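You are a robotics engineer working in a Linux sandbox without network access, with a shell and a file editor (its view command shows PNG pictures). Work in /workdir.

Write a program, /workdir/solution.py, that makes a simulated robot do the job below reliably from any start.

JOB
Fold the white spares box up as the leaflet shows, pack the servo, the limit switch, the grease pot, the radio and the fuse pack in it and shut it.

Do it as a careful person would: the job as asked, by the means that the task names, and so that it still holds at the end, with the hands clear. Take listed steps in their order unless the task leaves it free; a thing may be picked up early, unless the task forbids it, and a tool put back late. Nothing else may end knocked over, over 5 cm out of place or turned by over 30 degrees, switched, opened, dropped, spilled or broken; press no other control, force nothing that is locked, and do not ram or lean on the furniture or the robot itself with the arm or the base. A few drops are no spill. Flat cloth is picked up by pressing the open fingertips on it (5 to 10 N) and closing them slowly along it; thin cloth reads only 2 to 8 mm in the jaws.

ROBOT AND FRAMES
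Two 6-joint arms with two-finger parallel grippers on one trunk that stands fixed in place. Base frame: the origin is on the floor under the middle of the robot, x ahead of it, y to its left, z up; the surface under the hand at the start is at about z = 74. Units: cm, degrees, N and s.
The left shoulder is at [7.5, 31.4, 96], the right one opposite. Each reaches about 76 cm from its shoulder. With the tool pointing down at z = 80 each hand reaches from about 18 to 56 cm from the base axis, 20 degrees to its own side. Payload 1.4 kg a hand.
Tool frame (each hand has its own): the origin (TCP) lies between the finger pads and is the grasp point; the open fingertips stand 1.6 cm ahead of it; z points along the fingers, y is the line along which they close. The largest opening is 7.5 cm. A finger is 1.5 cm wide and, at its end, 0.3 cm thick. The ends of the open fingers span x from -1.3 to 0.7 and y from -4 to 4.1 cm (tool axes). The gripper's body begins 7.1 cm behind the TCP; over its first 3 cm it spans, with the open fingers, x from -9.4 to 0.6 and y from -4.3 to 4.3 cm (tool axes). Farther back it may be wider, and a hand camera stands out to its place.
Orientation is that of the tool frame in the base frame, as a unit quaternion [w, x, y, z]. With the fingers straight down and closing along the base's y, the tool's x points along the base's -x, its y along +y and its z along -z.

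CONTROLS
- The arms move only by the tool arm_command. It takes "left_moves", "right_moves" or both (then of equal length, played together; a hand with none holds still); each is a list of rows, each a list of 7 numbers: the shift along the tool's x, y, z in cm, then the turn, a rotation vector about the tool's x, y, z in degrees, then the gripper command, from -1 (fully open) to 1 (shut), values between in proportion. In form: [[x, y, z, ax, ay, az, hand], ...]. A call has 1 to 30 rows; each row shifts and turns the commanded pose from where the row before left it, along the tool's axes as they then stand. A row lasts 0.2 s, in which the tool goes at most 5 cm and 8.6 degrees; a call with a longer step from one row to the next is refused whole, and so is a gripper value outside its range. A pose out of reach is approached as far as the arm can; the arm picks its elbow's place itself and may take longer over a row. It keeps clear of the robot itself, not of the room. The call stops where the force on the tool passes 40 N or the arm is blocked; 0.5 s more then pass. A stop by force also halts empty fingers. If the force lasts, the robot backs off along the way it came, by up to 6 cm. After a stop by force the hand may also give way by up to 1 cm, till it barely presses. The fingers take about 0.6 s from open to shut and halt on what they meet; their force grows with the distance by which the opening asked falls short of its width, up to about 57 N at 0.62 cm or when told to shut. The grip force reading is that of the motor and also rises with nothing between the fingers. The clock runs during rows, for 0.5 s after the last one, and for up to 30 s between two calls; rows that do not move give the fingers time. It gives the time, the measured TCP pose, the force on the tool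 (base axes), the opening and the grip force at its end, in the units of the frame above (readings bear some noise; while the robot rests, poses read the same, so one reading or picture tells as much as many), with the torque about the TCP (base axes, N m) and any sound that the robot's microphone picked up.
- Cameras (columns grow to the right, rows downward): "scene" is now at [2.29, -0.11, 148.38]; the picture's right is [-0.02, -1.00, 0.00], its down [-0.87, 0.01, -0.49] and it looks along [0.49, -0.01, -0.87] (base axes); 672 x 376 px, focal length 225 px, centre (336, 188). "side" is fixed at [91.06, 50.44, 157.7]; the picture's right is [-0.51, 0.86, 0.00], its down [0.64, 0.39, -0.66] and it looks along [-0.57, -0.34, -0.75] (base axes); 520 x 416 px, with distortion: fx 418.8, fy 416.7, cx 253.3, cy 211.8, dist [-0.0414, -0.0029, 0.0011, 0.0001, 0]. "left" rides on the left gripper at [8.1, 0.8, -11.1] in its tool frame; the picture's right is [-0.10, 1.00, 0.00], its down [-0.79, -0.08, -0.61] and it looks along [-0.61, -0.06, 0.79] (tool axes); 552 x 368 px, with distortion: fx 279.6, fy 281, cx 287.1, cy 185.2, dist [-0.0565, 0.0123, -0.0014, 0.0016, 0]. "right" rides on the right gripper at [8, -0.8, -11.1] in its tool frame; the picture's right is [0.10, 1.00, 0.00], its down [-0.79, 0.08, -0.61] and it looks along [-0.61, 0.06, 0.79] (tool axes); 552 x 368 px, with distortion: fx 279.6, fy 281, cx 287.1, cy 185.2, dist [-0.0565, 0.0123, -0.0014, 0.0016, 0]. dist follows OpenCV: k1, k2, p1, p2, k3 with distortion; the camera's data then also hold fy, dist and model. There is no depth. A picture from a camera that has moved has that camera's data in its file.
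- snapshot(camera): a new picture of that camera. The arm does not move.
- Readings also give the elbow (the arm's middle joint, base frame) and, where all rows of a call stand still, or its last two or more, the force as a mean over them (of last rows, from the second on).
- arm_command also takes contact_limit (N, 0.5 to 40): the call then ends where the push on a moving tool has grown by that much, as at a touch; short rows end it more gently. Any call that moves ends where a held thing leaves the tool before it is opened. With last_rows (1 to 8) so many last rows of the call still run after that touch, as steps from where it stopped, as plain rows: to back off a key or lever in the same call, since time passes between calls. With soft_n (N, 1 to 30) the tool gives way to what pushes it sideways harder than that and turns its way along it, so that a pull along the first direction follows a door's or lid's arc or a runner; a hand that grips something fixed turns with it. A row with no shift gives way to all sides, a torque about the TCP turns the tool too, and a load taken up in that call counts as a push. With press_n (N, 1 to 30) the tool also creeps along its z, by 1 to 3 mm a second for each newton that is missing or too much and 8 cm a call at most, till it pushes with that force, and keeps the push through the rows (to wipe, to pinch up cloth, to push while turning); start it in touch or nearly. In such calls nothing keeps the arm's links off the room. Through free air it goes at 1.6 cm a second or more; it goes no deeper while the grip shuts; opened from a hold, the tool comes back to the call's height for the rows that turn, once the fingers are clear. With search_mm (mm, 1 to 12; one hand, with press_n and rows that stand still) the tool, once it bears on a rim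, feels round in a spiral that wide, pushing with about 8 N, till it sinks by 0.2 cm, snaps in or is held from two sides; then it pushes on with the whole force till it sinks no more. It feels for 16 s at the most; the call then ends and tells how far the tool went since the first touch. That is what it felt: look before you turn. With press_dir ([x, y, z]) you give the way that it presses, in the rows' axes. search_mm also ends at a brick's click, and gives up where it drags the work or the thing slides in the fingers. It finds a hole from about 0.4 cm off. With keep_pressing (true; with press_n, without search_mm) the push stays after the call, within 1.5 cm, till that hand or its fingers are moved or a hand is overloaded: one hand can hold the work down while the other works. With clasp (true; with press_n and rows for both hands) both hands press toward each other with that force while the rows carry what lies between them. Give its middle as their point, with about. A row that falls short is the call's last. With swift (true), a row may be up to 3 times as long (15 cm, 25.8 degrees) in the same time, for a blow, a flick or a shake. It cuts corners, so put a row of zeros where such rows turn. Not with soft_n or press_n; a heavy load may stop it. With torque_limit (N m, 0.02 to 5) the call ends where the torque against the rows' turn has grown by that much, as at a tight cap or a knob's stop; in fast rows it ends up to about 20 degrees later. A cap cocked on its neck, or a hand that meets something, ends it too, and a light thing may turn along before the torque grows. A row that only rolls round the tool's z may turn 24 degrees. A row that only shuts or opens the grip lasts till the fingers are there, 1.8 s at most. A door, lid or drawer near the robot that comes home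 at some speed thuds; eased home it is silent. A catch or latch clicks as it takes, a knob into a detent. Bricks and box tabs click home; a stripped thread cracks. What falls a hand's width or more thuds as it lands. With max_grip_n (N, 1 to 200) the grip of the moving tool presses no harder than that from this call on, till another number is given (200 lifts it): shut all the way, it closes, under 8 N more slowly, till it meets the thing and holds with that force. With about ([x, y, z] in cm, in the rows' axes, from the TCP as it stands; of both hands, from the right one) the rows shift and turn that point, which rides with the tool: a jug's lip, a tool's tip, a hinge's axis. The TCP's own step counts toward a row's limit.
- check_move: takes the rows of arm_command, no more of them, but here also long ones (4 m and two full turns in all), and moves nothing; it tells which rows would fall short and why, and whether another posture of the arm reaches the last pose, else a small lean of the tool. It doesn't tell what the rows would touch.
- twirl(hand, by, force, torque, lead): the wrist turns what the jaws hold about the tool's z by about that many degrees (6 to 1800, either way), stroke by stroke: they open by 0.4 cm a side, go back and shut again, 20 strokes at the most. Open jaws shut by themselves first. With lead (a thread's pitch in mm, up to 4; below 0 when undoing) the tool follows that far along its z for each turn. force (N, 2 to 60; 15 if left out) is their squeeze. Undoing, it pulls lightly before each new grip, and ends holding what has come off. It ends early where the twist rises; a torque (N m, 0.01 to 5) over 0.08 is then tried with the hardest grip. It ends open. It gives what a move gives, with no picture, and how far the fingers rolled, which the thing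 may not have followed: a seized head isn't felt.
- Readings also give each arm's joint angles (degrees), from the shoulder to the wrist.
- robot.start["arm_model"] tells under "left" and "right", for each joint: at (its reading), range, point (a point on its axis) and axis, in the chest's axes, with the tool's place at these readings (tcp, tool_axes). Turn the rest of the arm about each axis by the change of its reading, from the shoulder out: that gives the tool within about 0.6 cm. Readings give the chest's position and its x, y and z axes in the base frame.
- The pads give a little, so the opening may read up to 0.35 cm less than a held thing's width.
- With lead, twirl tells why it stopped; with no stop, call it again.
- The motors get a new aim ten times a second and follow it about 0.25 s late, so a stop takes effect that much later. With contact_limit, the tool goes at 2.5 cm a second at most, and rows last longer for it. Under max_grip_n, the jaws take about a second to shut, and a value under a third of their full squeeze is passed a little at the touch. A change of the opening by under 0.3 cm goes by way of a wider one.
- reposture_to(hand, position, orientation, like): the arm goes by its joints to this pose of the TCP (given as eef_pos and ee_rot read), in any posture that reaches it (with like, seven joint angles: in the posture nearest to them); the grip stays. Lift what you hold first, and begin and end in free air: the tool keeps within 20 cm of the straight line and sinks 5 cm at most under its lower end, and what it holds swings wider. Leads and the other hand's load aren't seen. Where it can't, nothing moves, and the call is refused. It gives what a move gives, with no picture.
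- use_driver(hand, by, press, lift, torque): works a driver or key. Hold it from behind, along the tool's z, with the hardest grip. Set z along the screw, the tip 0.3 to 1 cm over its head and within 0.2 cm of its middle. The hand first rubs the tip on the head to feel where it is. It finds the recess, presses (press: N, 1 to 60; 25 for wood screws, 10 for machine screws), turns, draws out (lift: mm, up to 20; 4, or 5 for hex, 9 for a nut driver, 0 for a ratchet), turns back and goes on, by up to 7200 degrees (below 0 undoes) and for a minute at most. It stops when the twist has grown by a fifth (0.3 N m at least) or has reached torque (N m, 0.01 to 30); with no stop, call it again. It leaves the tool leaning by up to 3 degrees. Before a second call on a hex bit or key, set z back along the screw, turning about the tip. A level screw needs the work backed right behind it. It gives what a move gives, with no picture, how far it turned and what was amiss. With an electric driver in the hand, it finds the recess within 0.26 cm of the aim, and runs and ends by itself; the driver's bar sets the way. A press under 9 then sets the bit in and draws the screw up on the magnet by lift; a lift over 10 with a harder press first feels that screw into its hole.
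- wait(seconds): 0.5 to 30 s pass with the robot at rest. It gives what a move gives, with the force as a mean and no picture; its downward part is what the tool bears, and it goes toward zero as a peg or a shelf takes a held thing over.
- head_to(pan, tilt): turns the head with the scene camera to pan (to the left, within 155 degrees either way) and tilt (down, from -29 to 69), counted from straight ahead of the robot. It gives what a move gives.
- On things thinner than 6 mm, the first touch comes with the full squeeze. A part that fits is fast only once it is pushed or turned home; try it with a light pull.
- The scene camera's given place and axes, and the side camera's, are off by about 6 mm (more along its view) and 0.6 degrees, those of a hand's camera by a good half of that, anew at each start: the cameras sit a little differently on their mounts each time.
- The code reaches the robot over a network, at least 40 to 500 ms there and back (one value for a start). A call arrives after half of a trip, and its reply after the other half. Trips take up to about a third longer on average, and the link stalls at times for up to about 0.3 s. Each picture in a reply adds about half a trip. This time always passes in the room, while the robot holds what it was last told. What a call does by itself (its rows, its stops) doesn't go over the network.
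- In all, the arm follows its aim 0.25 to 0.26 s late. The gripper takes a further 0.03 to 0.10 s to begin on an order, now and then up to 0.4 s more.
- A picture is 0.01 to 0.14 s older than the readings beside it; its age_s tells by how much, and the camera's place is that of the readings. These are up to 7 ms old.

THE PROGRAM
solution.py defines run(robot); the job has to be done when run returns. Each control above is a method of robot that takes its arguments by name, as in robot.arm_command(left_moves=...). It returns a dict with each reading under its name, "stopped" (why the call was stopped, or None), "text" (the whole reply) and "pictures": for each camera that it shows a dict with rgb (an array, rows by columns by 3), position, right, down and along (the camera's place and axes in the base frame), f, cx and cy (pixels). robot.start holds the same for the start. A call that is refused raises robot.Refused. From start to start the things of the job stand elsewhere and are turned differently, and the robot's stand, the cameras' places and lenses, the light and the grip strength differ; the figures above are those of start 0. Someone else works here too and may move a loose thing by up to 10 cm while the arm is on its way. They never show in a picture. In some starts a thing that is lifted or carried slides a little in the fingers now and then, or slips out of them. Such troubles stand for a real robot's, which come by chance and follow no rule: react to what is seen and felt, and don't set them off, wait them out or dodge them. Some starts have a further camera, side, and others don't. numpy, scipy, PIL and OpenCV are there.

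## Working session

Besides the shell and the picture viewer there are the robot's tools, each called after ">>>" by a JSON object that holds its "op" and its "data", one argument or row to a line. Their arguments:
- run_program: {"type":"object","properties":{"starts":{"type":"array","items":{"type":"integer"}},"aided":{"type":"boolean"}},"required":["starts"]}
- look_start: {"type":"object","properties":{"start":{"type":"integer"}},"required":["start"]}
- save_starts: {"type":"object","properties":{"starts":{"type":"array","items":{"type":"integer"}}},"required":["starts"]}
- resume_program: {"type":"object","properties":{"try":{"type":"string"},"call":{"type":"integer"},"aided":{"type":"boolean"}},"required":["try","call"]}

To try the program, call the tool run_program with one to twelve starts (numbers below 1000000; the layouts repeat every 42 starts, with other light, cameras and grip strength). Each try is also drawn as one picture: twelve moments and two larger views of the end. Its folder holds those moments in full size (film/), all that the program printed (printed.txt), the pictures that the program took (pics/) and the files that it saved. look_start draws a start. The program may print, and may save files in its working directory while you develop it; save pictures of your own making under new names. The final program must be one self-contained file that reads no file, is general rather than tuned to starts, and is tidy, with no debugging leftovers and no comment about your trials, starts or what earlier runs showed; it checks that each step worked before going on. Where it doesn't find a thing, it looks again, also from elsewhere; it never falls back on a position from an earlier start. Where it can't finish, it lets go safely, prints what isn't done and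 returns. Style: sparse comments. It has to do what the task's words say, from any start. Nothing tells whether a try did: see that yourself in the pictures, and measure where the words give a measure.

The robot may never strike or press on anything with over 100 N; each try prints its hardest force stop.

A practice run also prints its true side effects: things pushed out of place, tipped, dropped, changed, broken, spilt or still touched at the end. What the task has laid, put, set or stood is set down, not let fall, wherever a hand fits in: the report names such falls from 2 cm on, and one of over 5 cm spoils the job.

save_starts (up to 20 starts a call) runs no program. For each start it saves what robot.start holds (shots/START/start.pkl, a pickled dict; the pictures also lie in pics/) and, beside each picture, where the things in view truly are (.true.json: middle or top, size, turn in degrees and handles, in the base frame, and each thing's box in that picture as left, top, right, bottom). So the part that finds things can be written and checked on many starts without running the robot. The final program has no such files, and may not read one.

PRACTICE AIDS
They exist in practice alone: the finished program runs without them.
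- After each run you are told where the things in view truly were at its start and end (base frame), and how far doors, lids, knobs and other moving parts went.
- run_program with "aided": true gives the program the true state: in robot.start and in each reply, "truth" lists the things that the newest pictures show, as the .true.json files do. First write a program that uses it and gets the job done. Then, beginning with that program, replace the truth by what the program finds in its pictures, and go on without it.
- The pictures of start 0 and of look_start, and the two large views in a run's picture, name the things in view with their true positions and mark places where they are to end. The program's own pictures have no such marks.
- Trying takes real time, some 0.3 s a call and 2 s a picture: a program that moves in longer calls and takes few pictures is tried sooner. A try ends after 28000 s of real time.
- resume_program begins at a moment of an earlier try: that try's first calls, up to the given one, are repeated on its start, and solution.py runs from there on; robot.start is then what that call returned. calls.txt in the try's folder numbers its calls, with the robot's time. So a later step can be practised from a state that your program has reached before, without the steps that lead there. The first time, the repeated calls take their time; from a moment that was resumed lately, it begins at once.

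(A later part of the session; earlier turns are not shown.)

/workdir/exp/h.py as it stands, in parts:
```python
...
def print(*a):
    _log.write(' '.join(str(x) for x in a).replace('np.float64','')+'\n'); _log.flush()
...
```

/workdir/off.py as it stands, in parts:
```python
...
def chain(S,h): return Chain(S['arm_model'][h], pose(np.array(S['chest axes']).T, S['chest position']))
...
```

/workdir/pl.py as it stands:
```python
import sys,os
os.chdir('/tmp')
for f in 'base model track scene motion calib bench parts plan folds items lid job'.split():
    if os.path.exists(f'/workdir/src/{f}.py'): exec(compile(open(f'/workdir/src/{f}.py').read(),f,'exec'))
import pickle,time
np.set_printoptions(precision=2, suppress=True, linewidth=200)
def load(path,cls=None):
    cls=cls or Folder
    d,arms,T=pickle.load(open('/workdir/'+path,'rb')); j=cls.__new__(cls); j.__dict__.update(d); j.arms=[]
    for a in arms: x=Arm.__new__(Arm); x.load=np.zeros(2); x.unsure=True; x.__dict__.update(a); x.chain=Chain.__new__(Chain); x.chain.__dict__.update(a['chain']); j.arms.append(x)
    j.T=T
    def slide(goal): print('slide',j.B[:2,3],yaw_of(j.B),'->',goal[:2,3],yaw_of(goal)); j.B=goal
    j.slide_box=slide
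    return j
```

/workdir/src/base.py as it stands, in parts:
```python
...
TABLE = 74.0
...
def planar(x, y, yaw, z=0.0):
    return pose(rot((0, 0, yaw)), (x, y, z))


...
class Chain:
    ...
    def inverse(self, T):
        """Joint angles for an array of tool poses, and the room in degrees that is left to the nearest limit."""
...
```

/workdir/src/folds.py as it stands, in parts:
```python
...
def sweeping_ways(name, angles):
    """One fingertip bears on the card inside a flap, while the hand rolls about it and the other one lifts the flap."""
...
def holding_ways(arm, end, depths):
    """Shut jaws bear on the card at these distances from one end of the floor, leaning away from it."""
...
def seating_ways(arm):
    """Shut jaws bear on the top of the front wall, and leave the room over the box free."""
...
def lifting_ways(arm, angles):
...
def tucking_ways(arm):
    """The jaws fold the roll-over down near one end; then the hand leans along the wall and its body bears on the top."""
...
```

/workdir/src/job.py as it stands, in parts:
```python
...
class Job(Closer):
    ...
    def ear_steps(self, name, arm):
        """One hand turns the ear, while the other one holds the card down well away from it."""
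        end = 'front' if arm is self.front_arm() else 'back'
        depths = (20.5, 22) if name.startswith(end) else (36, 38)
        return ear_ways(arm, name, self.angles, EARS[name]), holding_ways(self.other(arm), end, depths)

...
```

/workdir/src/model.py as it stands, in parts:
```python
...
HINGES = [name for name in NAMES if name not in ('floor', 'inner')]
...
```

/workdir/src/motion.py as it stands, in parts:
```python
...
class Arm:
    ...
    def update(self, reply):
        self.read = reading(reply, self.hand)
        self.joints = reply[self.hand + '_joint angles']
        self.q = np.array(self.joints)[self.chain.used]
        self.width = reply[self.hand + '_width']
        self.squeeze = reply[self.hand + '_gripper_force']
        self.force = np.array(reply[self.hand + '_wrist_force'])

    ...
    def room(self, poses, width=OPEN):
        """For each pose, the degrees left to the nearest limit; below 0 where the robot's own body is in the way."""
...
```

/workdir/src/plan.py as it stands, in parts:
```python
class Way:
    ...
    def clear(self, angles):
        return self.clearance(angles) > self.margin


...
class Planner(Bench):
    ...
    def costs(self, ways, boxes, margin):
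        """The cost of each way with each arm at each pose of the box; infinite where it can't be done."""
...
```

```bash
cd /workdir; cat > t1.py <<'E'
exec(open('/workdir/pl.py').read())
j=load('runs/068_start13/ck_raised.pkl',Job); L,R=j.arms
j.angles={n:0.0 for n in HINGES}; j.angles.update({'side+':80,'side-':80})
j.loose={}; j.edge=37.5
j.B=planar(40,0,0,TABLE)
S={'be+L':j.ear_steps('back ear+',L)[0],'hold':j.ear_steps('back ear+',L)[1],'be+R':j.ear_steps('back ear+',R)[0],'holdR':j.ear_steps('back ear+',R)[1],'fe+':j.ear_steps('front ear+',R)[0],'holdf':j.ear_steps('front ear+',R)[1]}
A=dict(j.angles,roll=18); A.update({n:85 for n in EARS})
S.update(prise=sweeping_ways('roll',dict(A,roll=0)),lift=lifting_ways(R,A),tuck=tucking_ways(R),holdt=holding_ways(L,'front',(14,15.5)),seat=seating_ways(R))
S={k:[w for w in v if w.clear(j.angles)] for k,v in S.items()}
print({k:len(v) for k,v in S.items()})
for k,ws in S.items():
    print(k)
    for yaw in (-45,-30,-15,0,15,30,45):
        row=''
        for y in (-18,-12,-6,0,6,12,18):
            boxes=np.array([planar(x,y,yaw,TABLE) for x in range(43,53,2)])
            c=j.costs(ws,boxes,6).min((1,2))
            row+=''.join('.' if not np.isfinite(x) else str(min(int(x),9)) for x in c)+'  '
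        if row.strip('. '): print(f'{yaw:4d}',row)
w=S['be+L']
for x in w:
    P=planar(45,0,10,TABLE)@x.poses; print(x.cost,L.room(P),L.chain.inverse(P)[0][[1,-1]].round())
E
python3 t1.py
```

```text
{'be+L': 20, 'hold': 34, 'be+R': 20, 'holdR': 36, 'fe+': 20, 'holdf': 34, 'prise': 8, 'lift': 22, 'tuck': 10, 'holdt': 24, 'seat': 7}
be+L
 -15 .....  .....  .....  .....  .....  4....  3....  
   0 .....  .....  .....  .....  .....  3....  23...  
  15 .....  .....  .....  .....  0....  01...  01...  
  30 .....  .....  .....  .....  000..  000..  0002.  
  45 .....  .....  .....  .....  .....  22...  00000  
hold
 -45 ..200  ..200  ..200  ..200  ..200  ..200  ..200  
 -30 .0000  .0000  .0000  .0000  .0000  .0000  .0000  
 -15 00000  00000  00000  00000  00000  00000  00000  
   0 00000  00000  00000  00000  00000  00000  00011  
  15 00111  00011  00011  00011  00111  01111  11122  
  30 11222  11122  11122  11122  11222  12223  2224.  
  45 234..  223..  223..  223..  224..  24...  .....  
be+R
  30 23...  .....  .....  .....  .....  .....  .....  
  45 01...  3....  .....  .....  .....  .....  .....  
holdR
 -30 23...  225..  225..  23...  35...  5....  .....  
 -15 01112  01112  01112  01112  11122  12223  2234.  
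   0 00000  00000  00000  00000  00000  00001  11111  
  15 .1000  .1000  .1000  .1000  .1000  .1000  .1000  
fe+
 -45 00000  00000  00000  3....  .....  .....  .....  
 -30 0001.  0001.  000..  00...  1....  .....  .....  
 -15 0123.  012..  02...  2....  .....  .....  .....  
   0 223..  233..  35...  .....  .....  .....  .....  
  15 2....  3....  4....  .....  .....  .....  .....  
holdf
 -45 .....  24...  225..  223..  223..  223..  234..  
 -30 2224.  12223  11222  11122  11122  11122  11222  
 -15 11122  01111  00111  00011  00011  00011  00111  
   0 00011  00000  00000  00000  00000  00000  00000  
  15 00000  00000  00000  00000  00000  00000  00000  
  30 .0000  .0000  .0000  .0000  .0000  .0000  .0000  
  45 ..200  ..200  ..200  ..200  ..200  ..200  ..200  
prise
 -45 .....  .....  .....  .....  ....1  ....0  ....0  
 -30 ...00  ...13  ...4.  ...33  ...13  ...00  ...00  
 -15 .0000  .0000  .0023  ..335  ..333  .0013  .0000  
   0 00000  00000  00002  01333  334..  02333  00013  
  15 00000  00000  00000  00133  33334  33...  01334  
  30 00013  00013  00023  00133  12333  333..  33...  
  45 00334  01334  02335  2333.  333..  34...  .....  
lift
 -45 ....0  ....0  ....0  ....0  ....1  .....  .....  
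 -30 ..000  ..000  ..000  ..000  ..111  ..1..  .....  
 -15 00000  00000  00000  00001  11112  2223.  .....  
   0 00000  00000  00001  00011  01122  1222.  3....  
  15 00001  00001  00011  01112  11222  2223.  3....  
  30 00112  00112  01112  11122  12222  222..  .....  
  45 1122.  11223  1122.  1222.  222..  23...  .....  
tuck
 -45 10001  10000  10000  00000  00000  001..  .....  
 -30 00...  001..  001..  00...  0123.  00112  .....  
holdt
 -45 3....  224..  2223.  12223  11222  11222  11223  
 -30 2224.  11222  11122  01112  00112  00111  01112  
 -15 11222  01112  00111  00011  00001  00001  00001  
   0 11112  00011  00000  00000  00000  00000  00000  
  15 00011  00000  00000  00000  00000  00000  00000  
  30 00000  00000  00000  10000  10000  10000  10000  
  45 10000  10000  10000  10000  10000  20000  20000  
seat
 -45 ..111  ..111  ..111  ..111  ..111  ...11  .....  
 -30 .1111  .1111  .1111  .1111  .1111  ..111  ..1..  
 -15 11111  11111  11111  11111  11111  1111.  11...  
   0 11111  11111  11111  11111  11112  112..  .....  
  15 11111  11111  11112  11122  11222  223..  .....  
  30 11112  11112  11122  11222  2223.  23...  .....  
  45 11122  11122  11222  2223.  22...  .....  .....  
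1.25 [-29.15 -27.64 -39.59 -44.1  -40.42 -29.08 -12.    -2.37] [[ 27.  86.  14.  97.  96. -54.]
 [ 15.  82.  22.  85.  71.  93.]]
0.0 [-13.98 -11.82 -14.13 -15.   -14.25 -12.03  -8.88  -7.19] [[ 22.  83.  14.  91.  85. -58.]
 [ 20.  83.  14.  92.  85.  97.]]
1.0 [ -1.74   0.71   7.78  10.49   8.12   1.39  -7.85 -12.65] [[ 19.  73.  33.  77.  75. -61.]
 [ 24.  83.  14.  94.  96. 101.]]
2.0 [ 10.29  12.78  30.51  37.25  31.15  14.23  -8.19 -19.4 ] [[ 15.  62.  54.  62.  64. -63.]
 [ 28.  83.  14.  98. 107. 106.]]
2.75 [ 19.01  21.36  47.75  57.64  48.44  23.28  -9.4  -25.24] [[ 12.  58.  64.  53.  56. -64.]
 [ 31.  84.  14. 101. 115. 110.]]
1.25 [  8.81   8.81 -25.2  -61.34 -26.89   6.24  -9.14 -25.77] [[  9.  59.  65.  60.  73. 109.]
 [ 34.  85.  14.  94.  97. -69.]]
0.0 [  4.88   4.88 -26.7  -59.94 -30.71   1.14  -7.8  -17.06] [[ 13.  65.  49.  75.  86. 113.]
 [ 29.  83.  14.  91.  84. -73.]]
1.0 [-13.25  -8.95 -28.92 -59.02 -34.61  -9.17  -8.26 -11.03] [[ 17.  82.  16.  97.  96. 117.]
 [ 25.  82.  14.  89.  73. -77.]]
2.0 [-18.89 -16.01 -31.83 -58.27 -39.05 -17.78 -10.21  -6.09] [[ 21.  84.  14. 104. 105. 122.]
 [ 21.  83.  14.  88.  61. -80.]]
2.75 [-27.89 -26.14 -35.96 -57.81 -42.65 -28.34 -12.76  -3.26] [[ 24.  85.  14. 109. 112. 126.]
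 [ 18.  84.  14.  87.  52. -83.]]
2.25 [ -8.28  -6.5  -33.56 -44.1  -40.42 -29.08 -12.    -2.37] [[ 29.  85.  14.  90. 103. -50.]
 [ 15.  82.  22.  85.  71.  93.]]
1.0 [ 10.03  12.53  -7.27 -15.   -14.25 -12.03  -8.88  -7.19] [[ 25.  63.  54.  62.  91. -55.]
 [ 20.  83.  14.  92.  85.  97.]]
2.0 [ 24.    26.81  15.11  10.49   8.12   1.39  -7.85 -12.65] [[ 21.  54.  69.  49.  81. -58.]
 [ 24.  83.  14.  94.  96. 101.]]
3.0 [ 36.94  39.79  38.09  37.25  31.15  14.23  -8.19 -19.4 ] [[ 17.  48.  81.  38.  70. -61.]
 [ 28.  83.  14.  98. 107. 106.]]
3.75 [ 45.74  48.4   55.32  57.64  48.44  23.28  -9.4  -25.24] [[ 14.  46.  87.  30.  61. -62.]
 [ 31.  84.  14. 101. 115. 110.]]
2.25 [  7.18   7.18 -25.74 -61.34 -26.89   6.24  -9.14 -25.77] [[ 10.  47.  88.  38.  77. 111.]
 [ 34.  85.  14.  94.  97. -69.]]
1.0 [  2.38   2.38 -27.6  -59.94 -30.71   1.14  -7.8  -17.06] [[ 16.  50.  77.  50.  91. 116.]
 [ 29.  83.  14.  91.  84. -73.]]
2.0 [ -2.51  -2.51 -30.11 -59.02 -34.61  -9.17  -8.26 -11.03] [[ 20.  56.  65.  63. 101. 121.]
 [ 25.  82.  14.  89.  73. -77.]]
3.0 [ -8.5   -8.5  -33.3  -58.27 -39.05 -17.78 -10.21  -6.09] [[ 24.  66.  47.  80. 111. 126.]
 [ 21.  83.  14.  88.  61. -80.]]
3.75 [-17.57 -14.31 -36.05 -57.81 -42.65 -28.34 -12.76  -3.26] [[ 26.  84.  14. 102. 117. 132.]
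 [ 18.  84.  14.  87.  52. -83.]]
```

```bash
cd /workdir && wc -l src/*.py exp/h.py exp/full.py && cat b2 && cat exp/full.py && cat src/job.py
```

```text
   194 src/base.py
   106 src/bench.py
    81 src/calib.py
   368 src/folds.py
   223 src/items.py
   125 src/job.py
   158 src/lid.py
   115 src/model.py
   270 src/motion.py
    87 src/parts.py
   120 src/plan.py
    53 src/scene.py
   189 src/track.py
   115 exp/h.py
    46 exp/full.py
  2250 total
#!/bin/bash
cd /workdir; ./b src/{base,model,track,scene,motion,calib,bench,parts,plan,folds}.py src/items.py src/lid.py $(ls src/job.py 2>/dev/null) exp/h.py "$@"
_eat=Spy.eat
def _eat2(s,r):
    old={n:(s.T[n][0] if n=='box' else s.T[n]['centre']) for n in ITEMS+['box'] if n in s.T}
    _eat(s,r)
    for n,p in old.items():
        q=s.T[n][0] if n=='box' else s.T[n]['centre']
        d=np.linalg.norm(np.subtract(p,q))
        if d>2.5 and s.__dict__.get('doing') not in (n,'slide'): print('   MOVED',s.calls,n,p,q)
Spy.eat=_eat2
def _wrap(name,f):
    g=getattr(Job,name)
    def h(j,*a,**k):
        f(j,*a,**k); return g(j,*a,**k)
    setattr(Job,name,h)
def _w(j,*names,frame=None,doing=None): j.watch=names; j.frame=frame; j.robot.doing=doing
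def _sweep(j,way,most):
    n=way.touches[0]; _w(j,*((n,) if n!='roll' else ('top','inner')),frame=way.H)
    print(f'[{j.robot.calls}] sweep {n} {way.arm.hand} at {way.angle:.0f} side {way.side} pitch {way.pitch} top {way.top} spot {way.H[:2,3]}')
_wrap('sweep',_sweep)
_wrap('slide_box',lambda j,g:(_w(j,doing='slide'),print(f'[{j.robot.calls}] slide to ({g[0,3]:.1f},{g[1,3]:.1f},{yaw_of(g):.0f})')))
_wrap('fold_ear',lambda j,n,w,h:(_w(j,n,'side'+n[-1]),print(f'[{j.robot.calls}] ear {n} {w.arm.hand}')))
_wrap('lift_front',lambda j,w:(_w(j,'front','top','inner','front ear+','front ear-',frame=hinge_frame('front')),print(f'[{j.robot.calls}] lift front')))
_wrap('tuck_roll',lambda j,w:(_w(j,'front','top','inner','front ear+','front ear-',frame=hinge_frame('front')),print(f'[{j.robot.calls}] tuck')))
_wrap('seat_top',lambda j,w:(_w(j,'front','top','inner'),print(f'[{j.robot.calls}] seat')))
_wrap('grasp',lambda j,n,p:(_w(j,doing=n),print(f'[{j.robot.calls}] grasp {n} {p.arm.hand} {p.kind}')))
for _n in ('hoist','raise_back','tuck_flap'):
    _wrap(_n,lambda j,*a,_n=_n:(_w(j,'top','back','lid','flap','wing+','wing-'),print(f'[{j.robot.calls}] {_n}')))
_look3=Bench.look
def _look4(j,*a,**k):
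    f=_look3(j,*a,**k); save(j,str(j.robot.calls),True); return f
Bench.look=_look4
RESUME=None; UNTIL=8
def run(robot):
    global _t0
    if RESUME:
        j=restore(Job,robot,f'runs/{RESUME[0]}/ck_{RESUME[1]}.pkl',RESUME[1])
        for a in j.arms: a.update(j.robot.last)
        globals().get('before',lambda j:None)(j)
    else: j=Job(Spy(robot)); j.stage=0
    try:
        for text,stage in j.stages()[j.stage:UNTIL]:
            stage(); j.stage+=1; print('==== DONE',j.stage,text,j.robot.calls,time.strftime('%H:%M')); save(j,str(j.robot.calls),True)
            if j.stage==1: report(j,'survey'); print('edge',j.edge,{n:(P[:2,3],truly(j,n)[:28]) for n,P in j.loose.items()})
    except (Trouble,robot.Refused) as e:
        print('STOP',e); snap(j,'scene','left','right')
        j.give_up()


EARS = {'back ear-': 158, 'back ear+': 158, 'front ear-': 142, 'front ear+': 142}  # how far each is bent


class Job(Closer):
    def stages(self):
        return [('find the blank and the parts', self.take_in), ('fold up the side walls', self.fold_sides),
                ('fold in the ears', self.fold_ears), ('fold up the front wall and tuck it in', self.fold_front),
                ('fold up the wings and the flap', self.fold_lid), ('pack the parts', self.pack_parts),
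                ('raise the back wall', self.fold_back), ('shut the lid', self.shut_lid)]

    def take_in(self):
        self.survey()
        self.loose = {name: self.spot(name) for name in PARTS}
        self.claim_space()

    def raise_flaps(self, flaps):
        """Folds up each flap, given with how far to bend it and where it may rest; those in reach come first."""
        while flaps:
            name = self.easiest({name: [sweeping_ways(name, self.angles)] for name in flaps})
            self.raise_flap(name, *flaps.pop(name))

    def fold_sides(self):
        self.raise_flaps({'side+': (142, 75), 'side-': (142, 75)})

    def ear_steps(self, name, arm):
        """One hand turns the ear, while the other one holds the card down well away from it."""
        end = 'front' if arm is self.front_arm() else 'back'
        depths = (20.5, 22) if name.startswith(end) else (36, 38)
        return ear_ways(arm, name, self.angles, EARS[name]), holding_ways(self.other(arm), end, depths)

    def fold_ears(self):
        front, back = self.front_arm(), self.back_arm()
        for _ in range(10):
            names = [name for name, most in EARS.items() if self.angles[name] < 0.5 * most]
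            if not names:
                return
            jobs = [(name, back) for name in names if 'back' in name] + [(name, front) for name in names]
            options = {job: self.ear_steps(*job) for job in jobs}
            job = self.easiest(options)
            self.fold_ear(job[0], *self.choose(*options[job]))
        raise Trouble('the ears did not fold in')

    def fold_front(self):
        arm = self.front_arm()
        for _ in range(8):
            if self.angles['roll'] > 165:
                self.seat_top(self.choose(seating_ways(arm)))
                self.release(arm)
                self.look(arm)
                return
            steps = [holding_ways(self.other(arm), 'front', (14, 15.5)), tucking_ways(arm)]
            flat = self.angles['front'] < 20
            steps += [lifting_ways(arm, self.angles)] * flat
            if flat and self.angles['roll'] < 14:
                self.prise_roll(steps)
                continue
            hold, tuck, *lift = self.choose(*steps)
            self.hold_down(hold)
            if flat:
                self.lift_front(*lift)
            tucked = self.angles['front'] >= 20 and self.tuck_roll(tuck)
            self.release(hold.arm)
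            self.look(arm, changed=None if tucked else {'front': (0, 95), 'roll': (0, 180)})
        raise Trouble('the tabs of the front wall did not click in')

    def fold_lid(self):
        self.raise_flaps({'wing+': (171, 91), 'wing-': (171, 91), 'flap': (122, 55)})

    def pack_parts(self):
        for name in PARTS:
            self.pack(name)

    def fold_back(self):
        front, back = self.front_arm(), self.back_arm()
        for _ in range(5):
            if self.slope() > 30:
                return
            low = self.slope() < 8
            ways = hoisting_ways(back, self.angles) if low else raising_ways(back, self.angles)
            later = [raising_ways(back, self.angles), closing_ways(back, {'back': 40, 'lid': 0}), guiding_ways(front, self.angles)]
            way, hold = self.choose(ways, seating_ways(front), later=later)
            self.seat_top(hold)
            (self.hoist if low else self.raise_back)(way)
            self.park(back)
            self.release(front)
            self.park()
            self.look(changed={'back': (0, 40 if low else 80), 'lid': (-10, 30)})
        raise Trouble('the back wall did not come up')

    def shut_lid(self):
        for _ in range(4):
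            self.tuck_flap(*self.choose(closing_ways(self.back_arm(), self.angles), guiding_ways(self.front_arm(), self.angles)))
            self.angles.update(back=80, lid=30)
            self.park()
            self.take(self.robot.wait(seconds=10))
            self.look(changed={'back': (30, 90), 'lid': (0, 95)})
            if self.slope() > 174:
                return
        raise Trouble('the lid did not stay shut')

    def give_up(self):
        """Lets go of whatever the hands hold, and takes them away."""
        for arm in self.arms:
            arm.start_afresh()
            self.jaws(arm, min(arm.width + 2, OPEN), max_grip_n=200)
            self.go(arm, shift(0, 0, 6) @ arm.goal, speed=5)
        self.park()


def run(robot):
    job = Job(robot)
    stages = job.stages()
    try:
        while stages:
            stages[0][1]()
            del stages[0]
        print('The box is folded, packed and shut.')
    except (Trouble, robot.Refused) as trouble:
        print(f'Stopped, as {trouble}. Not done:', '; '.join(text for text, _ in stages))
        try:
            job.give_up()
        except (Trouble, robot.Refused):
            print('The hands could not be taken to their resting places.')
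```

```bash
cd /workdir && cat src/folds.py
```

```text
LEVEL = -2.5  # the roll that puts one fingertip on the card and the other on the table
SPOTS = {'side': (-6, 0, 6), 'wing': (-2, 0, 2), 'flap': (-4, 0, 4), 'roll': (-2, 0, 2), 'fron': (-3, 0, 3)}


def crease_frames(name, angles):
    """Hinge frames at the places along a flap where a hand may work."""
    return [hinge_frame(name, angles) @ shift(0, y + {'wing+': 1.2, 'wing-': -1.2}.get(name, 0), 0) for y in SPOTS[name[:4]]]


def about_crease(H, degrees):
    """The turn that folds the panel of this hinge frame on by so many degrees."""
    return turn_about(apply(H, (0, 0, CARD / 2)), -H[:3, 1] * degrees)


def jaw_pose(frame, inner, outer, y, side, pitch):
    """The pose and opening that put the two fingertips at these (x, z) of a frame."""
    (a, b), (c, d) = inner, outer
    return hand_pose(frame, ((a + c) / 2, y, (b + d) / 2), side, bearing(d - b, c - a), pitch), float(np.hypot(c - a, d - b))


def rolled(way, anchor, roll, width):
    """The hand's pose in the box frame with one fingertip on the card, anchor cm inside the crease."""
    return hand_pose(way.H, (-anchor, 0, CARD), way.side, roll, way.pitch, at=TIP - vec(0, way.side * width / 2, 0))


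def tip_loads(way, outer):
    """The push of each fingertip, when the one outside the flap bears this share."""
    return vec(1 - outer, outer)[::way.side] * 26


def sweeping_ways(name, angles):
    """One fingertip bears on the card inside a flap, while the hand rolls about it and the other one lifts the flap."""
    length, angle = panel_length(name), np.clip(angles[name], 0, 90)
    outer = length * cos(angle) + 0.4 + 0.7 * sin(angle)
    anchor = 1.25 if name == 'roll' else min(7.4 - outer, length + 1.3)
    tops = (43,) if name == 'roll' else (29,) if angle < 8 else (42, 33) if angle < 50 else (35,)
    ways = []
    for H, side, pitch, top in itertools.product(crease_frames(name, angles), (1, -1), (-12, 0, 12, 24), tops):
        way = Way(abs(pitch) / (5 if angle < 8 else 12) + (tops[0] - top) / 4, [], 6.0, family(name), apply(H, (-anchor, 0, 0)),
                  H=H, side=side, pitch=pitch, top=top, anchor=anchor, span=anchor + outer, length=length, angle=angle)
        start = rolled(way, anchor, 0, way.span)
        way.poses = np.array([shift(0, 0, length * sin(angle) + 2) @ start, start, rolled(way, anchor, top / 2, way.span - 1),
                              rolled(way, anchor, top, 4)])
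        if name == 'roll':
            way.touches = way.touches + ['front ear+', 'front ear-']
            way.cost += abs(H[0, 3]) + 3 * (pitch < 10) - abs(pitch) / 8
        ways.append(way)
    return ways


def ear_ways(arm, name, angles, most):
    """The jaws take an ear from above and turn it in. To reach farther, they may set its wall upright at first."""
    H, wall, ways = hinge_frame(name), PANELS[name][0], []
    up, out = H[:3, 1] * np.sign(H[0, 1] * H[0, 3]), H[:3, 0]
    edge_on = pose(np.array([np.cross(out, up), out, up]).T, apply(H, (0, 0, CARD / 2)))
    turns = np.r_[np.linspace(angles[name], most, 12), np.linspace(0.9 * most, 0.58 * most, 4)]
    for first in (angles[wall], 92):
        walls = np.interp(turns - angles[name], (0, 40), (first, angles[wall]))
        ears = np.array([panel_poses({wall: a, name: b})[NAMES.index(name)] for a, b in zip(walls, turns)])
        for side, pitch in itertools.product((1, -1), (-15, 0, 12, 24, 33)):
            path = ears @ hand_pose(edge_on, (0, 3.2, 0.5), side, 0, pitch)
            ways.append(Way(abs(pitch) / 12 + (first == 92), [shift(0, 0, 3) @ path[0], *path[:12:2], path[11]], 2.5, [name, wall],
                            only=arm, path=path))
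    return ways


def drawing_ways(angles, move):
    """The hand takes a wall that stands, or else bears on the floor with both fingertips."""
    ways = []
    for name in standing_walls(angles):
        for H, side, pitch in itertools.product(crease_frames(name, angles), (1, -1), (-12, 0, 12, 24, 33)):
            T = about_crease(H, angles[name] - 90) @ hand_pose(H, (0, 0, 2.8), side, 0, pitch)
            lifted = [shift(0, 0, 3) @ T, move @ shift(0, 0, 4.5) @ T]
            ways.append(Way(abs(pitch) / 12, [T, move @ T] + lifted, 3.0, family(name), fixed=[0, 2]))
    for u, v, twist, pitch in itertools.product((-4, 0, 4), (1, 5), range(0, 360, 30), (0, 15, 28)) if not ways else ():
        T = hand_pose(np.eye(4), (u, v, CARD), 1, 0, pitch, twist)
        ways.append(Way(pitch / 12 + abs(u) / 4, [T, move @ T, shift(0, 0, 3) @ T], 7.5, fixed=[0, 2]))
    return ways


def holding_ways(arm, end, depths):
    """Shut jaws bear on the card at these distances from one end of the floor, leaning away from it."""
    H = hinge_frame(end)
    ways = []
    for x, y, side, pitch in itertools.product(depths, (-3, 0, 3), (1, -1), (0, 14, 26)):
        T = hand_pose(H, (-x, y, CARD), side, 26, pitch)
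        ways.append(Way(pitch / 12 + abs(y) / 6 + (max(depths) - x) / 2, [T, shift(0, 0, 7) @ T], 0.0, only=arm, bears=T[:3, 3]))
    return ways


def seating_ways(arm):
    """Shut jaws bear on the top of the front wall, and leave the room over the box free."""
    ways = []
    for twist, pitch in itertools.product(range(0, 360, 30), (0, 12, 24)):
        T = hand_pose(np.eye(4), (0, -8.85, 5.2), 1, 0, pitch, twist)
        if apply(T, hand_points(0.0))[:, 1].max() < -2:
            ways.append(Way(pitch / 24 + abs(sin(twist)), [T, shift(0, 0, 7) @ T], 0.0, NAMES, only=arm, bears=T[:3, 3]))
    return ways


def carried(grip, front, lean):
    """Where a hand that holds the upright roll-over goes, to raise the front wall and lean the roll-over inward."""
    inner = NAMES.index('inner')
    return panel_poses({'front': front, 'roll': 90 + lean - front})[inner] @ inv(panel_poses({'roll': 90})[inner]) @ grip


def lifting_ways(arm, angles):
    ways = []
    for H, side, pitch in itertools.product(crease_frames('roll', {}), (1, -1), (-12, 0, 12, 24)):
        poses = [hand_pose(H, tip, side, 0, pitch) for tip in ((2.5, 0, 0.4), (2.5, 0, 3.5), (0, 0, 2.7))]
        poses += [shift(0, 0, up) @ carried(poses[2], front, 0) for front, up in ((50, 0), (100, 0), (100, 4))]
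        ways.append(Way(abs(pitch) / 12, poses, 3.0, family('front'), H[:3, 3], only=arm, H=H, side=side, pitch=pitch))
    return ways


def tucking_tips():
    """The (x, z) of the fingertip that folds the roll-over down, and of the one that backs the front wall."""
    tips = [((8, 6.9), (9, 6.9)), ((0, 6.9), (6, 3)), ((-2.9, 6.8), (2.8, 2.7)), ((-3.2, 6.5), (0.9, 3.3))]
    for a in range(79, 172, 7):
        x, z = -0.2 - 3.3 * sin(a), 5.4 + 3.3 * cos(a)
        tips.append(((x, z), (0.6 if a < 120 else 0.35, np.clip(z - 0.5, 2.2, 3.2))))
    return tips + [((-0.95, 2.7), (0.2, 2.7))]


def tucking_ways(arm):
    """The jaws fold the roll-over down near one end; then the hand leans along the wall and its body bears on the top."""
    H = hinge_frame('front')
    ways = []
    for side, pitch in itertools.product((1, -1), (-24, -12, 0, 12, 24)):
        path = [jaw_pose(H, *tips, 4.5 * side, side, pitch) for tips in tucking_tips()]
        seat = hand_pose(H, (-0.35, 4.5 * side, 3.3), side, 0, -30)
        poses = [path[k][0] for k in (0, 1, 2, 3, 8, -1)] + [seat, shift(0, 0, 3) @ path[0][0], shift(0, 0, 5) @ seat]
        ways.append(Way(abs(pitch) / 12, poses, 4.2, NAMES, only=arm, path=path, seat=seat))
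    return ways


class Folder(Planner):
    def hover(self, arm, goal, width):
        """Takes a hand to the goal over the top of the box, after taking the other one out of the way."""
        other = self.other(arm)
        if not (other.busy or self.parked(other)):
            self.park(other)
        self.travel({arm: goal}, self.height(), width)

    def approach(self, arm, goal, above, width, **options):
        self.hover(arm, shift(0, 0, above) @ goal, width)
        self.go(arm, goal, speed=4, **options)
        self.settle(arm)

    def lift_off(self, arm, cm):
        """Takes the load off a hand that bears down, and raises it."""
        rows = self.track(arm, [shift(0, 0, 0.02 * arm.load.sum()) @ arm.goal], 10, rest=2, load=(0, 0))
        arm.load = np.zeros(2)
        self.play({arm: rows + self.track(arm, [shift(0, 0, cm + 0.5) @ arm.goal], 10)[1:]}, max_grip_n=200)

    def slide_box(self, goal):
        """Draws the box over the table, as far toward the goal as one hand reaches."""
        for share in (1, 0.6, 0.3):
            end = blend(self.B, goal, share)
            ways = drawing_ways(self.angles, inv(self.B) @ end)
            way = self.best([w for w in ways if w.clear(self.angles)])
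            if way:
                break
        else:
            raise Trouble('the box could not be moved')
        arm, start = way.arm, self.B @ way.poses[0]
        if way.touches:
            self.approach(arm, start, 3, 3.0)
            self.jaws(arm, 0, rest=4, max_grip_n=200)
        else:
            self.approach(arm, shift(0, 0, 0.4) @ start, 1.5, OPEN)
            self.press(arm, (4, 4), 0.4)
        touch, move = arm.now, end @ inv(self.B)
        self.go(arm, move @ arm.goal, speed=5)
        miss = (move @ touch - arm.now)[:3, 3]
        self.go(arm, shift(miss[0], miss[1], 0) @ arm.goal, speed=3)
        moved = arm.now @ inv(touch) @ self.B
        self.B = planar(*moved[:2, 3], yaw_of(moved), TABLE)
        if way.touches:
            self.let_go(arm)
        else:
            arm.goal = shift(*(arm.now[:2, 3] - arm.goal[:2, 3]), 0) @ arm.goal
            self.lift_off(arm, 5)
        self.look(arm, slide=2.5)

    def set_down(self, way):
        """Puts the fingertips on either side of a flap's edge and bears down. Tells whether that went well."""
        arm, flat = way.arm, way.angle < 8
        start = self.B @ rolled(way, way.anchor, LEVEL, way.span)
        self.approach(arm, shift(0, 0, 0.45) @ start, way.length * sin(way.angle) + 1.2, way.span)
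        if flat:
            self.press(arm, (4.5, 4.5), 0.45)
            self.go(arm, (arm.goal @ shift(0, -0.55 * way.side, 0), way.span - 1.2), rest=3, max_grip_n=20)
            way.anchor = np.clip(arm.width - way.length * cos(way.angle), way.anchor - 0.7, way.anchor)
        stopped = self.press(arm, tip_loads(way, 0.4 * flat), 0.45 * (not flat))
        way.sunk = way.level = (self.B @ rolled(way, way.anchor, LEVEL, arm.width) - arm.goal)[2, 3]
        way.origin = 0.0
        way.origin = self.inside(way) - way.anchor
        return not stopped

    def inside(self, way):
        """How far inside the crease the inner fingertip stands."""
        return -apply(inv(self.B @ way.H) @ way.arm.now, TIP - vec(0, way.side * way.arm.width / 2, 0))[0] - way.origin

    def roll_to(self, way, roll, width, jaws=None, pull=0.3, **options):
        """Rolls the hand about its inner fingertip, and keeps that one's push up."""
        way.sunk += 0.7 * self.sinking(way.arm)
        way.roll = roll
        goal = shift(0, 0, -way.sunk) @ self.B @ rolled(way, way.anchor + pull, roll, width)
        options.setdefault('load', tip_loads(way, 0))
        return self.go(way.arm, goal, speed=2.5, width=jaws or width, **options)

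    def prise(self, way):
        """Rolls the hand while its jaws pinch the edge of a flap that lies flat."""
        arm = way.arm
        jaws = arm.width - 1.2
        stopped = self.roll_to(way, LEVEL, arm.width - 0.1, jaws, 0, load=arm.load, rest=2, max_grip_n=14)
        for roll in np.linspace(LEVEL, way.top, int(way.top / 6) + 2)[1:]:
            if stopped or arm.squeeze < 1.5:
                break
            stopped = self.roll_to(way, roll, arm.width, jaws, 0.1, max_grip_n=14 if roll < 19 else 11)
        return not stopped

    def roll_up(self, way, most):
        """Rolls the hand while its jaws press on a raised flap's edge; lays the flap over once the edge has slid up the pad."""
        arm = way.arm
        for roll in np.linspace(LEVEL, way.top, 5):
            steep = np.degrees(np.arcsin(min(sin(way.angle) + way.anchor / way.length * sin(roll - LEVEL), sin(79))))
            width = way.anchor * cos(roll) + way.length * cos(steep)
            jaws = max(width - 1.2, way.anchor * cos(roll) + 0.85)
            if self.roll_to(way, roll, width, jaws if roll == LEVEL or jaws < arm.opening - 0.32 else arm.opening,
                            rest=4 * (roll == LEVEL), max_grip_n=12 if steep > 52 else 8.5):
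                return False
        inside = self.inside(way)
        if arm.width - inside * cos(roll) > way.length * cos(64) or inside < 2.6:
            return True
        radius = min(0.75 * way.length, inside * sin(way.top))
        for angle in np.arange(roll + 85, most + 12, 12).clip(0, most):
            turned = about_crease(np.eye(4), angle)
            tip, edge = (apply(turned, (r, 0, z))[[0, 2]] + (inside, -CARD) for r, z in ((radius, 0), (way.length, CARD)))
            if edge @ tip < 0:
                break
            if self.roll_to(way, bearing(tip[1], tip[0]), np.linalg.norm(tip), pull=0.8, max_grip_n=30):
                return False
        return True

    def sweep(self, way, most):
        """Works a flap up as far as one placing of the hand allows, and keeps it there so that the fold sets."""
        arm = way.arm
        if self.set_down(way) and (self.prise(way) if way.angle < 8 else self.roll_up(way, most)):
            self.take(self.robot.wait(seconds=5))
            span = min(way.anchor + way.length + 0.3, OPEN)
            steps = ((way.roll, arm.width + 0.5, way.sunk - 0.1), (way.roll / 2, span, way.level - 0.15), (4, span, way.level - 0.3))
            self.go(arm, *[(shift(0, 0, -sunk) @ self.B @ rolled(way, way.anchor, r, w), w) for r, w, sunk in steps],
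                    speed=7, load=arm.load / 2)
        else:
            self.jaws(arm, min(arm.width + 2, OPEN), max_grip_n=200)
        self.lift_off(arm, way.length + 1)

    def stand_up(self, way, length, angle, rise=0.0):
        """Takes a half raised flap between the jaws, which set it upright as they shut."""
        arm, H = way.arm, self.B @ way.H
        depth = min(length * sin(angle) - 0.25, 2.4)
        low = length * sin(angle) + CARD / 2 - depth
        ends = length * cos(angle), low * cos(angle) / sin(angle)
        outer = max(ends) + (0.7 if angle < 45 else 1.3)
        inner = min(ends) - 1.3 if angle > 30 else -0.5
        self.approach(arm, hand_pose(H, ((outer + inner) / 2, 0, low), way.side, 0, way.pitch), depth + 1, outer - inner)
        self.jaws(arm, 0, rest=3, max_grip_n=9)
        tips = [((length - depth / sin(a) / 2) * cos(a), 0, (length + rise) * sin(a) + CARD / 2 - depth)
                for a in np.linspace(angle, 90, 5)[1:]]
        self.go(arm, *[hand_pose(H, tip, way.side, 0, way.pitch) for tip in tips], speed=2.5, max_grip_n=22)
        self.jaws(arm, 0, rest=2, max_grip_n=200)
        return arm.squeeze > 10 and 0.1 < arm.width < 0.4

    def fold_ear(self, name, way, hold):
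        arm, path = way.arm, self.B @ way.path
        self.hold_down(hold)
        self.approach(arm, path[0], 3, 3.5)
        self.jaws(arm, 0, rest=4, max_grip_n=200)
        self.go(arm, *path[1:12], speed=8)
        self.take(self.robot.wait(seconds=4))
        self.go(arm, *path[12:], speed=8)
        self.let_go(arm)
        self.release(hold.arm)
        self.look(arm, changed={name: (-10, 120)})

    def raise_flap(self, name, most, enough, later=()):
        """Folds up a flap that lies on the table, till it rests at enough degrees."""
        for _ in range(8):
            if self.angles[name] >= enough:
                return
            way = self.choose(sweeping_ways(name, self.angles), later=[sweeping_ways(name, {**self.angles, name: 75}), *later])
            self.sweep(way, most)
            self.look(way.arm, changed={name: (0, 105)})
        raise Trouble(f'the {name} did not fold up')

    def prise_roll(self, later):
        way = self.choose(sweeping_ways('roll', self.angles), later=later)
        self.sweep(way, 0)
        self.look(way.arm, changed={'roll': (0, 50)})

    def let_go(self, arm, width=2.5, rise=4.5):
        self.jaws(arm, width, rest=2)
        self.go(arm, shift(0, 0, rise) @ arm.goal)

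    def front_arm(self):
        return self.arms[int(self.B[1, 1] > 0)]

    def back_arm(self):
        return self.other(self.front_arm())

    def hold_down(self, way, force=14):
        self.approach(way.arm, shift(0, 0, 0.4) @ self.B @ way.poses[0], 1.5, 0.0)
        self.press(way.arm, (force / 2, force / 2), 0.4)
        way.arm.busy = True

    def seat_top(self, way):
        """Presses the top of the front wall down as far as it goes, and keeps the box held by it."""
        self.hold_down(way, 16)
        for force in (14, 9):
            self.press(way.arm, (force, force))
            self.take(self.robot.wait(seconds=4))

    def release(self, arm):
        self.lift_off(arm, 7)
        arm.busy = False

    def lift_front(self, way):
        """Sets the roll-over upright and draws the front wall up by it."""
        arm = way.arm
        if self.stand_up(way, panel_length('roll'), self.angles['roll'], 0.5):
            grip = inv(self.B) @ arm.goal
            for part in ((0, 25, 50), (50, 75, 100)):
                self.go(arm, *[self.B @ carried(grip, a, 0) for a in np.linspace(part[0], part[-1], 6)[1:]], speed=5)
            self.take(self.robot.wait(seconds=4))
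        self.let_go(arm, 4.0, 4)
        self.look(arm, changed={'front': (0, 80), 'roll': (0, 80)})

    def tuck_roll(self, way):
        """Folds the roll-over down over the ears and presses its tabs into their slots. Tells whether they clicked."""
        arm, path = way.arm, [(self.B @ T, width) for T, width in way.path]
        self.heard = ''
        self.approach(arm, path[0][0], 2, path[0][1])
        self.go(arm, *path[1:4], speed=4, max_grip_n=200)
        self.settle(arm)
        for goal in path[4:]:
            self.go(arm, goal, speed=3)
            for _ in range(4):
                if max(arm.force[2], arm.squeeze) < 19:
                    break
                self.take(self.robot.wait(seconds=3))
        self.go(arm, (self.B @ way.seat, 1.2), speed=5)
        self.settle(arm)
        self.jaws(arm, 0, rest=6, max_grip_n=10)
        down = [float(x) for x in -arm.read[2, :3]]
        for _ in range(3):
            clicked = 'click' in self.heard
            self.go(arm, rest=24, press_n=30, press_dir=down)
            arm.start_afresh()
            if clicked:
                break
        self.let_go(arm, 3.0, 7)
        if 'click' in self.heard:
            self.angles.update({'front': 90, 'roll': 180, 'side+': 89, 'side-': 89, 'front ear+': 90, 'front ear-': 90})
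        return 'click' in self.heard
```

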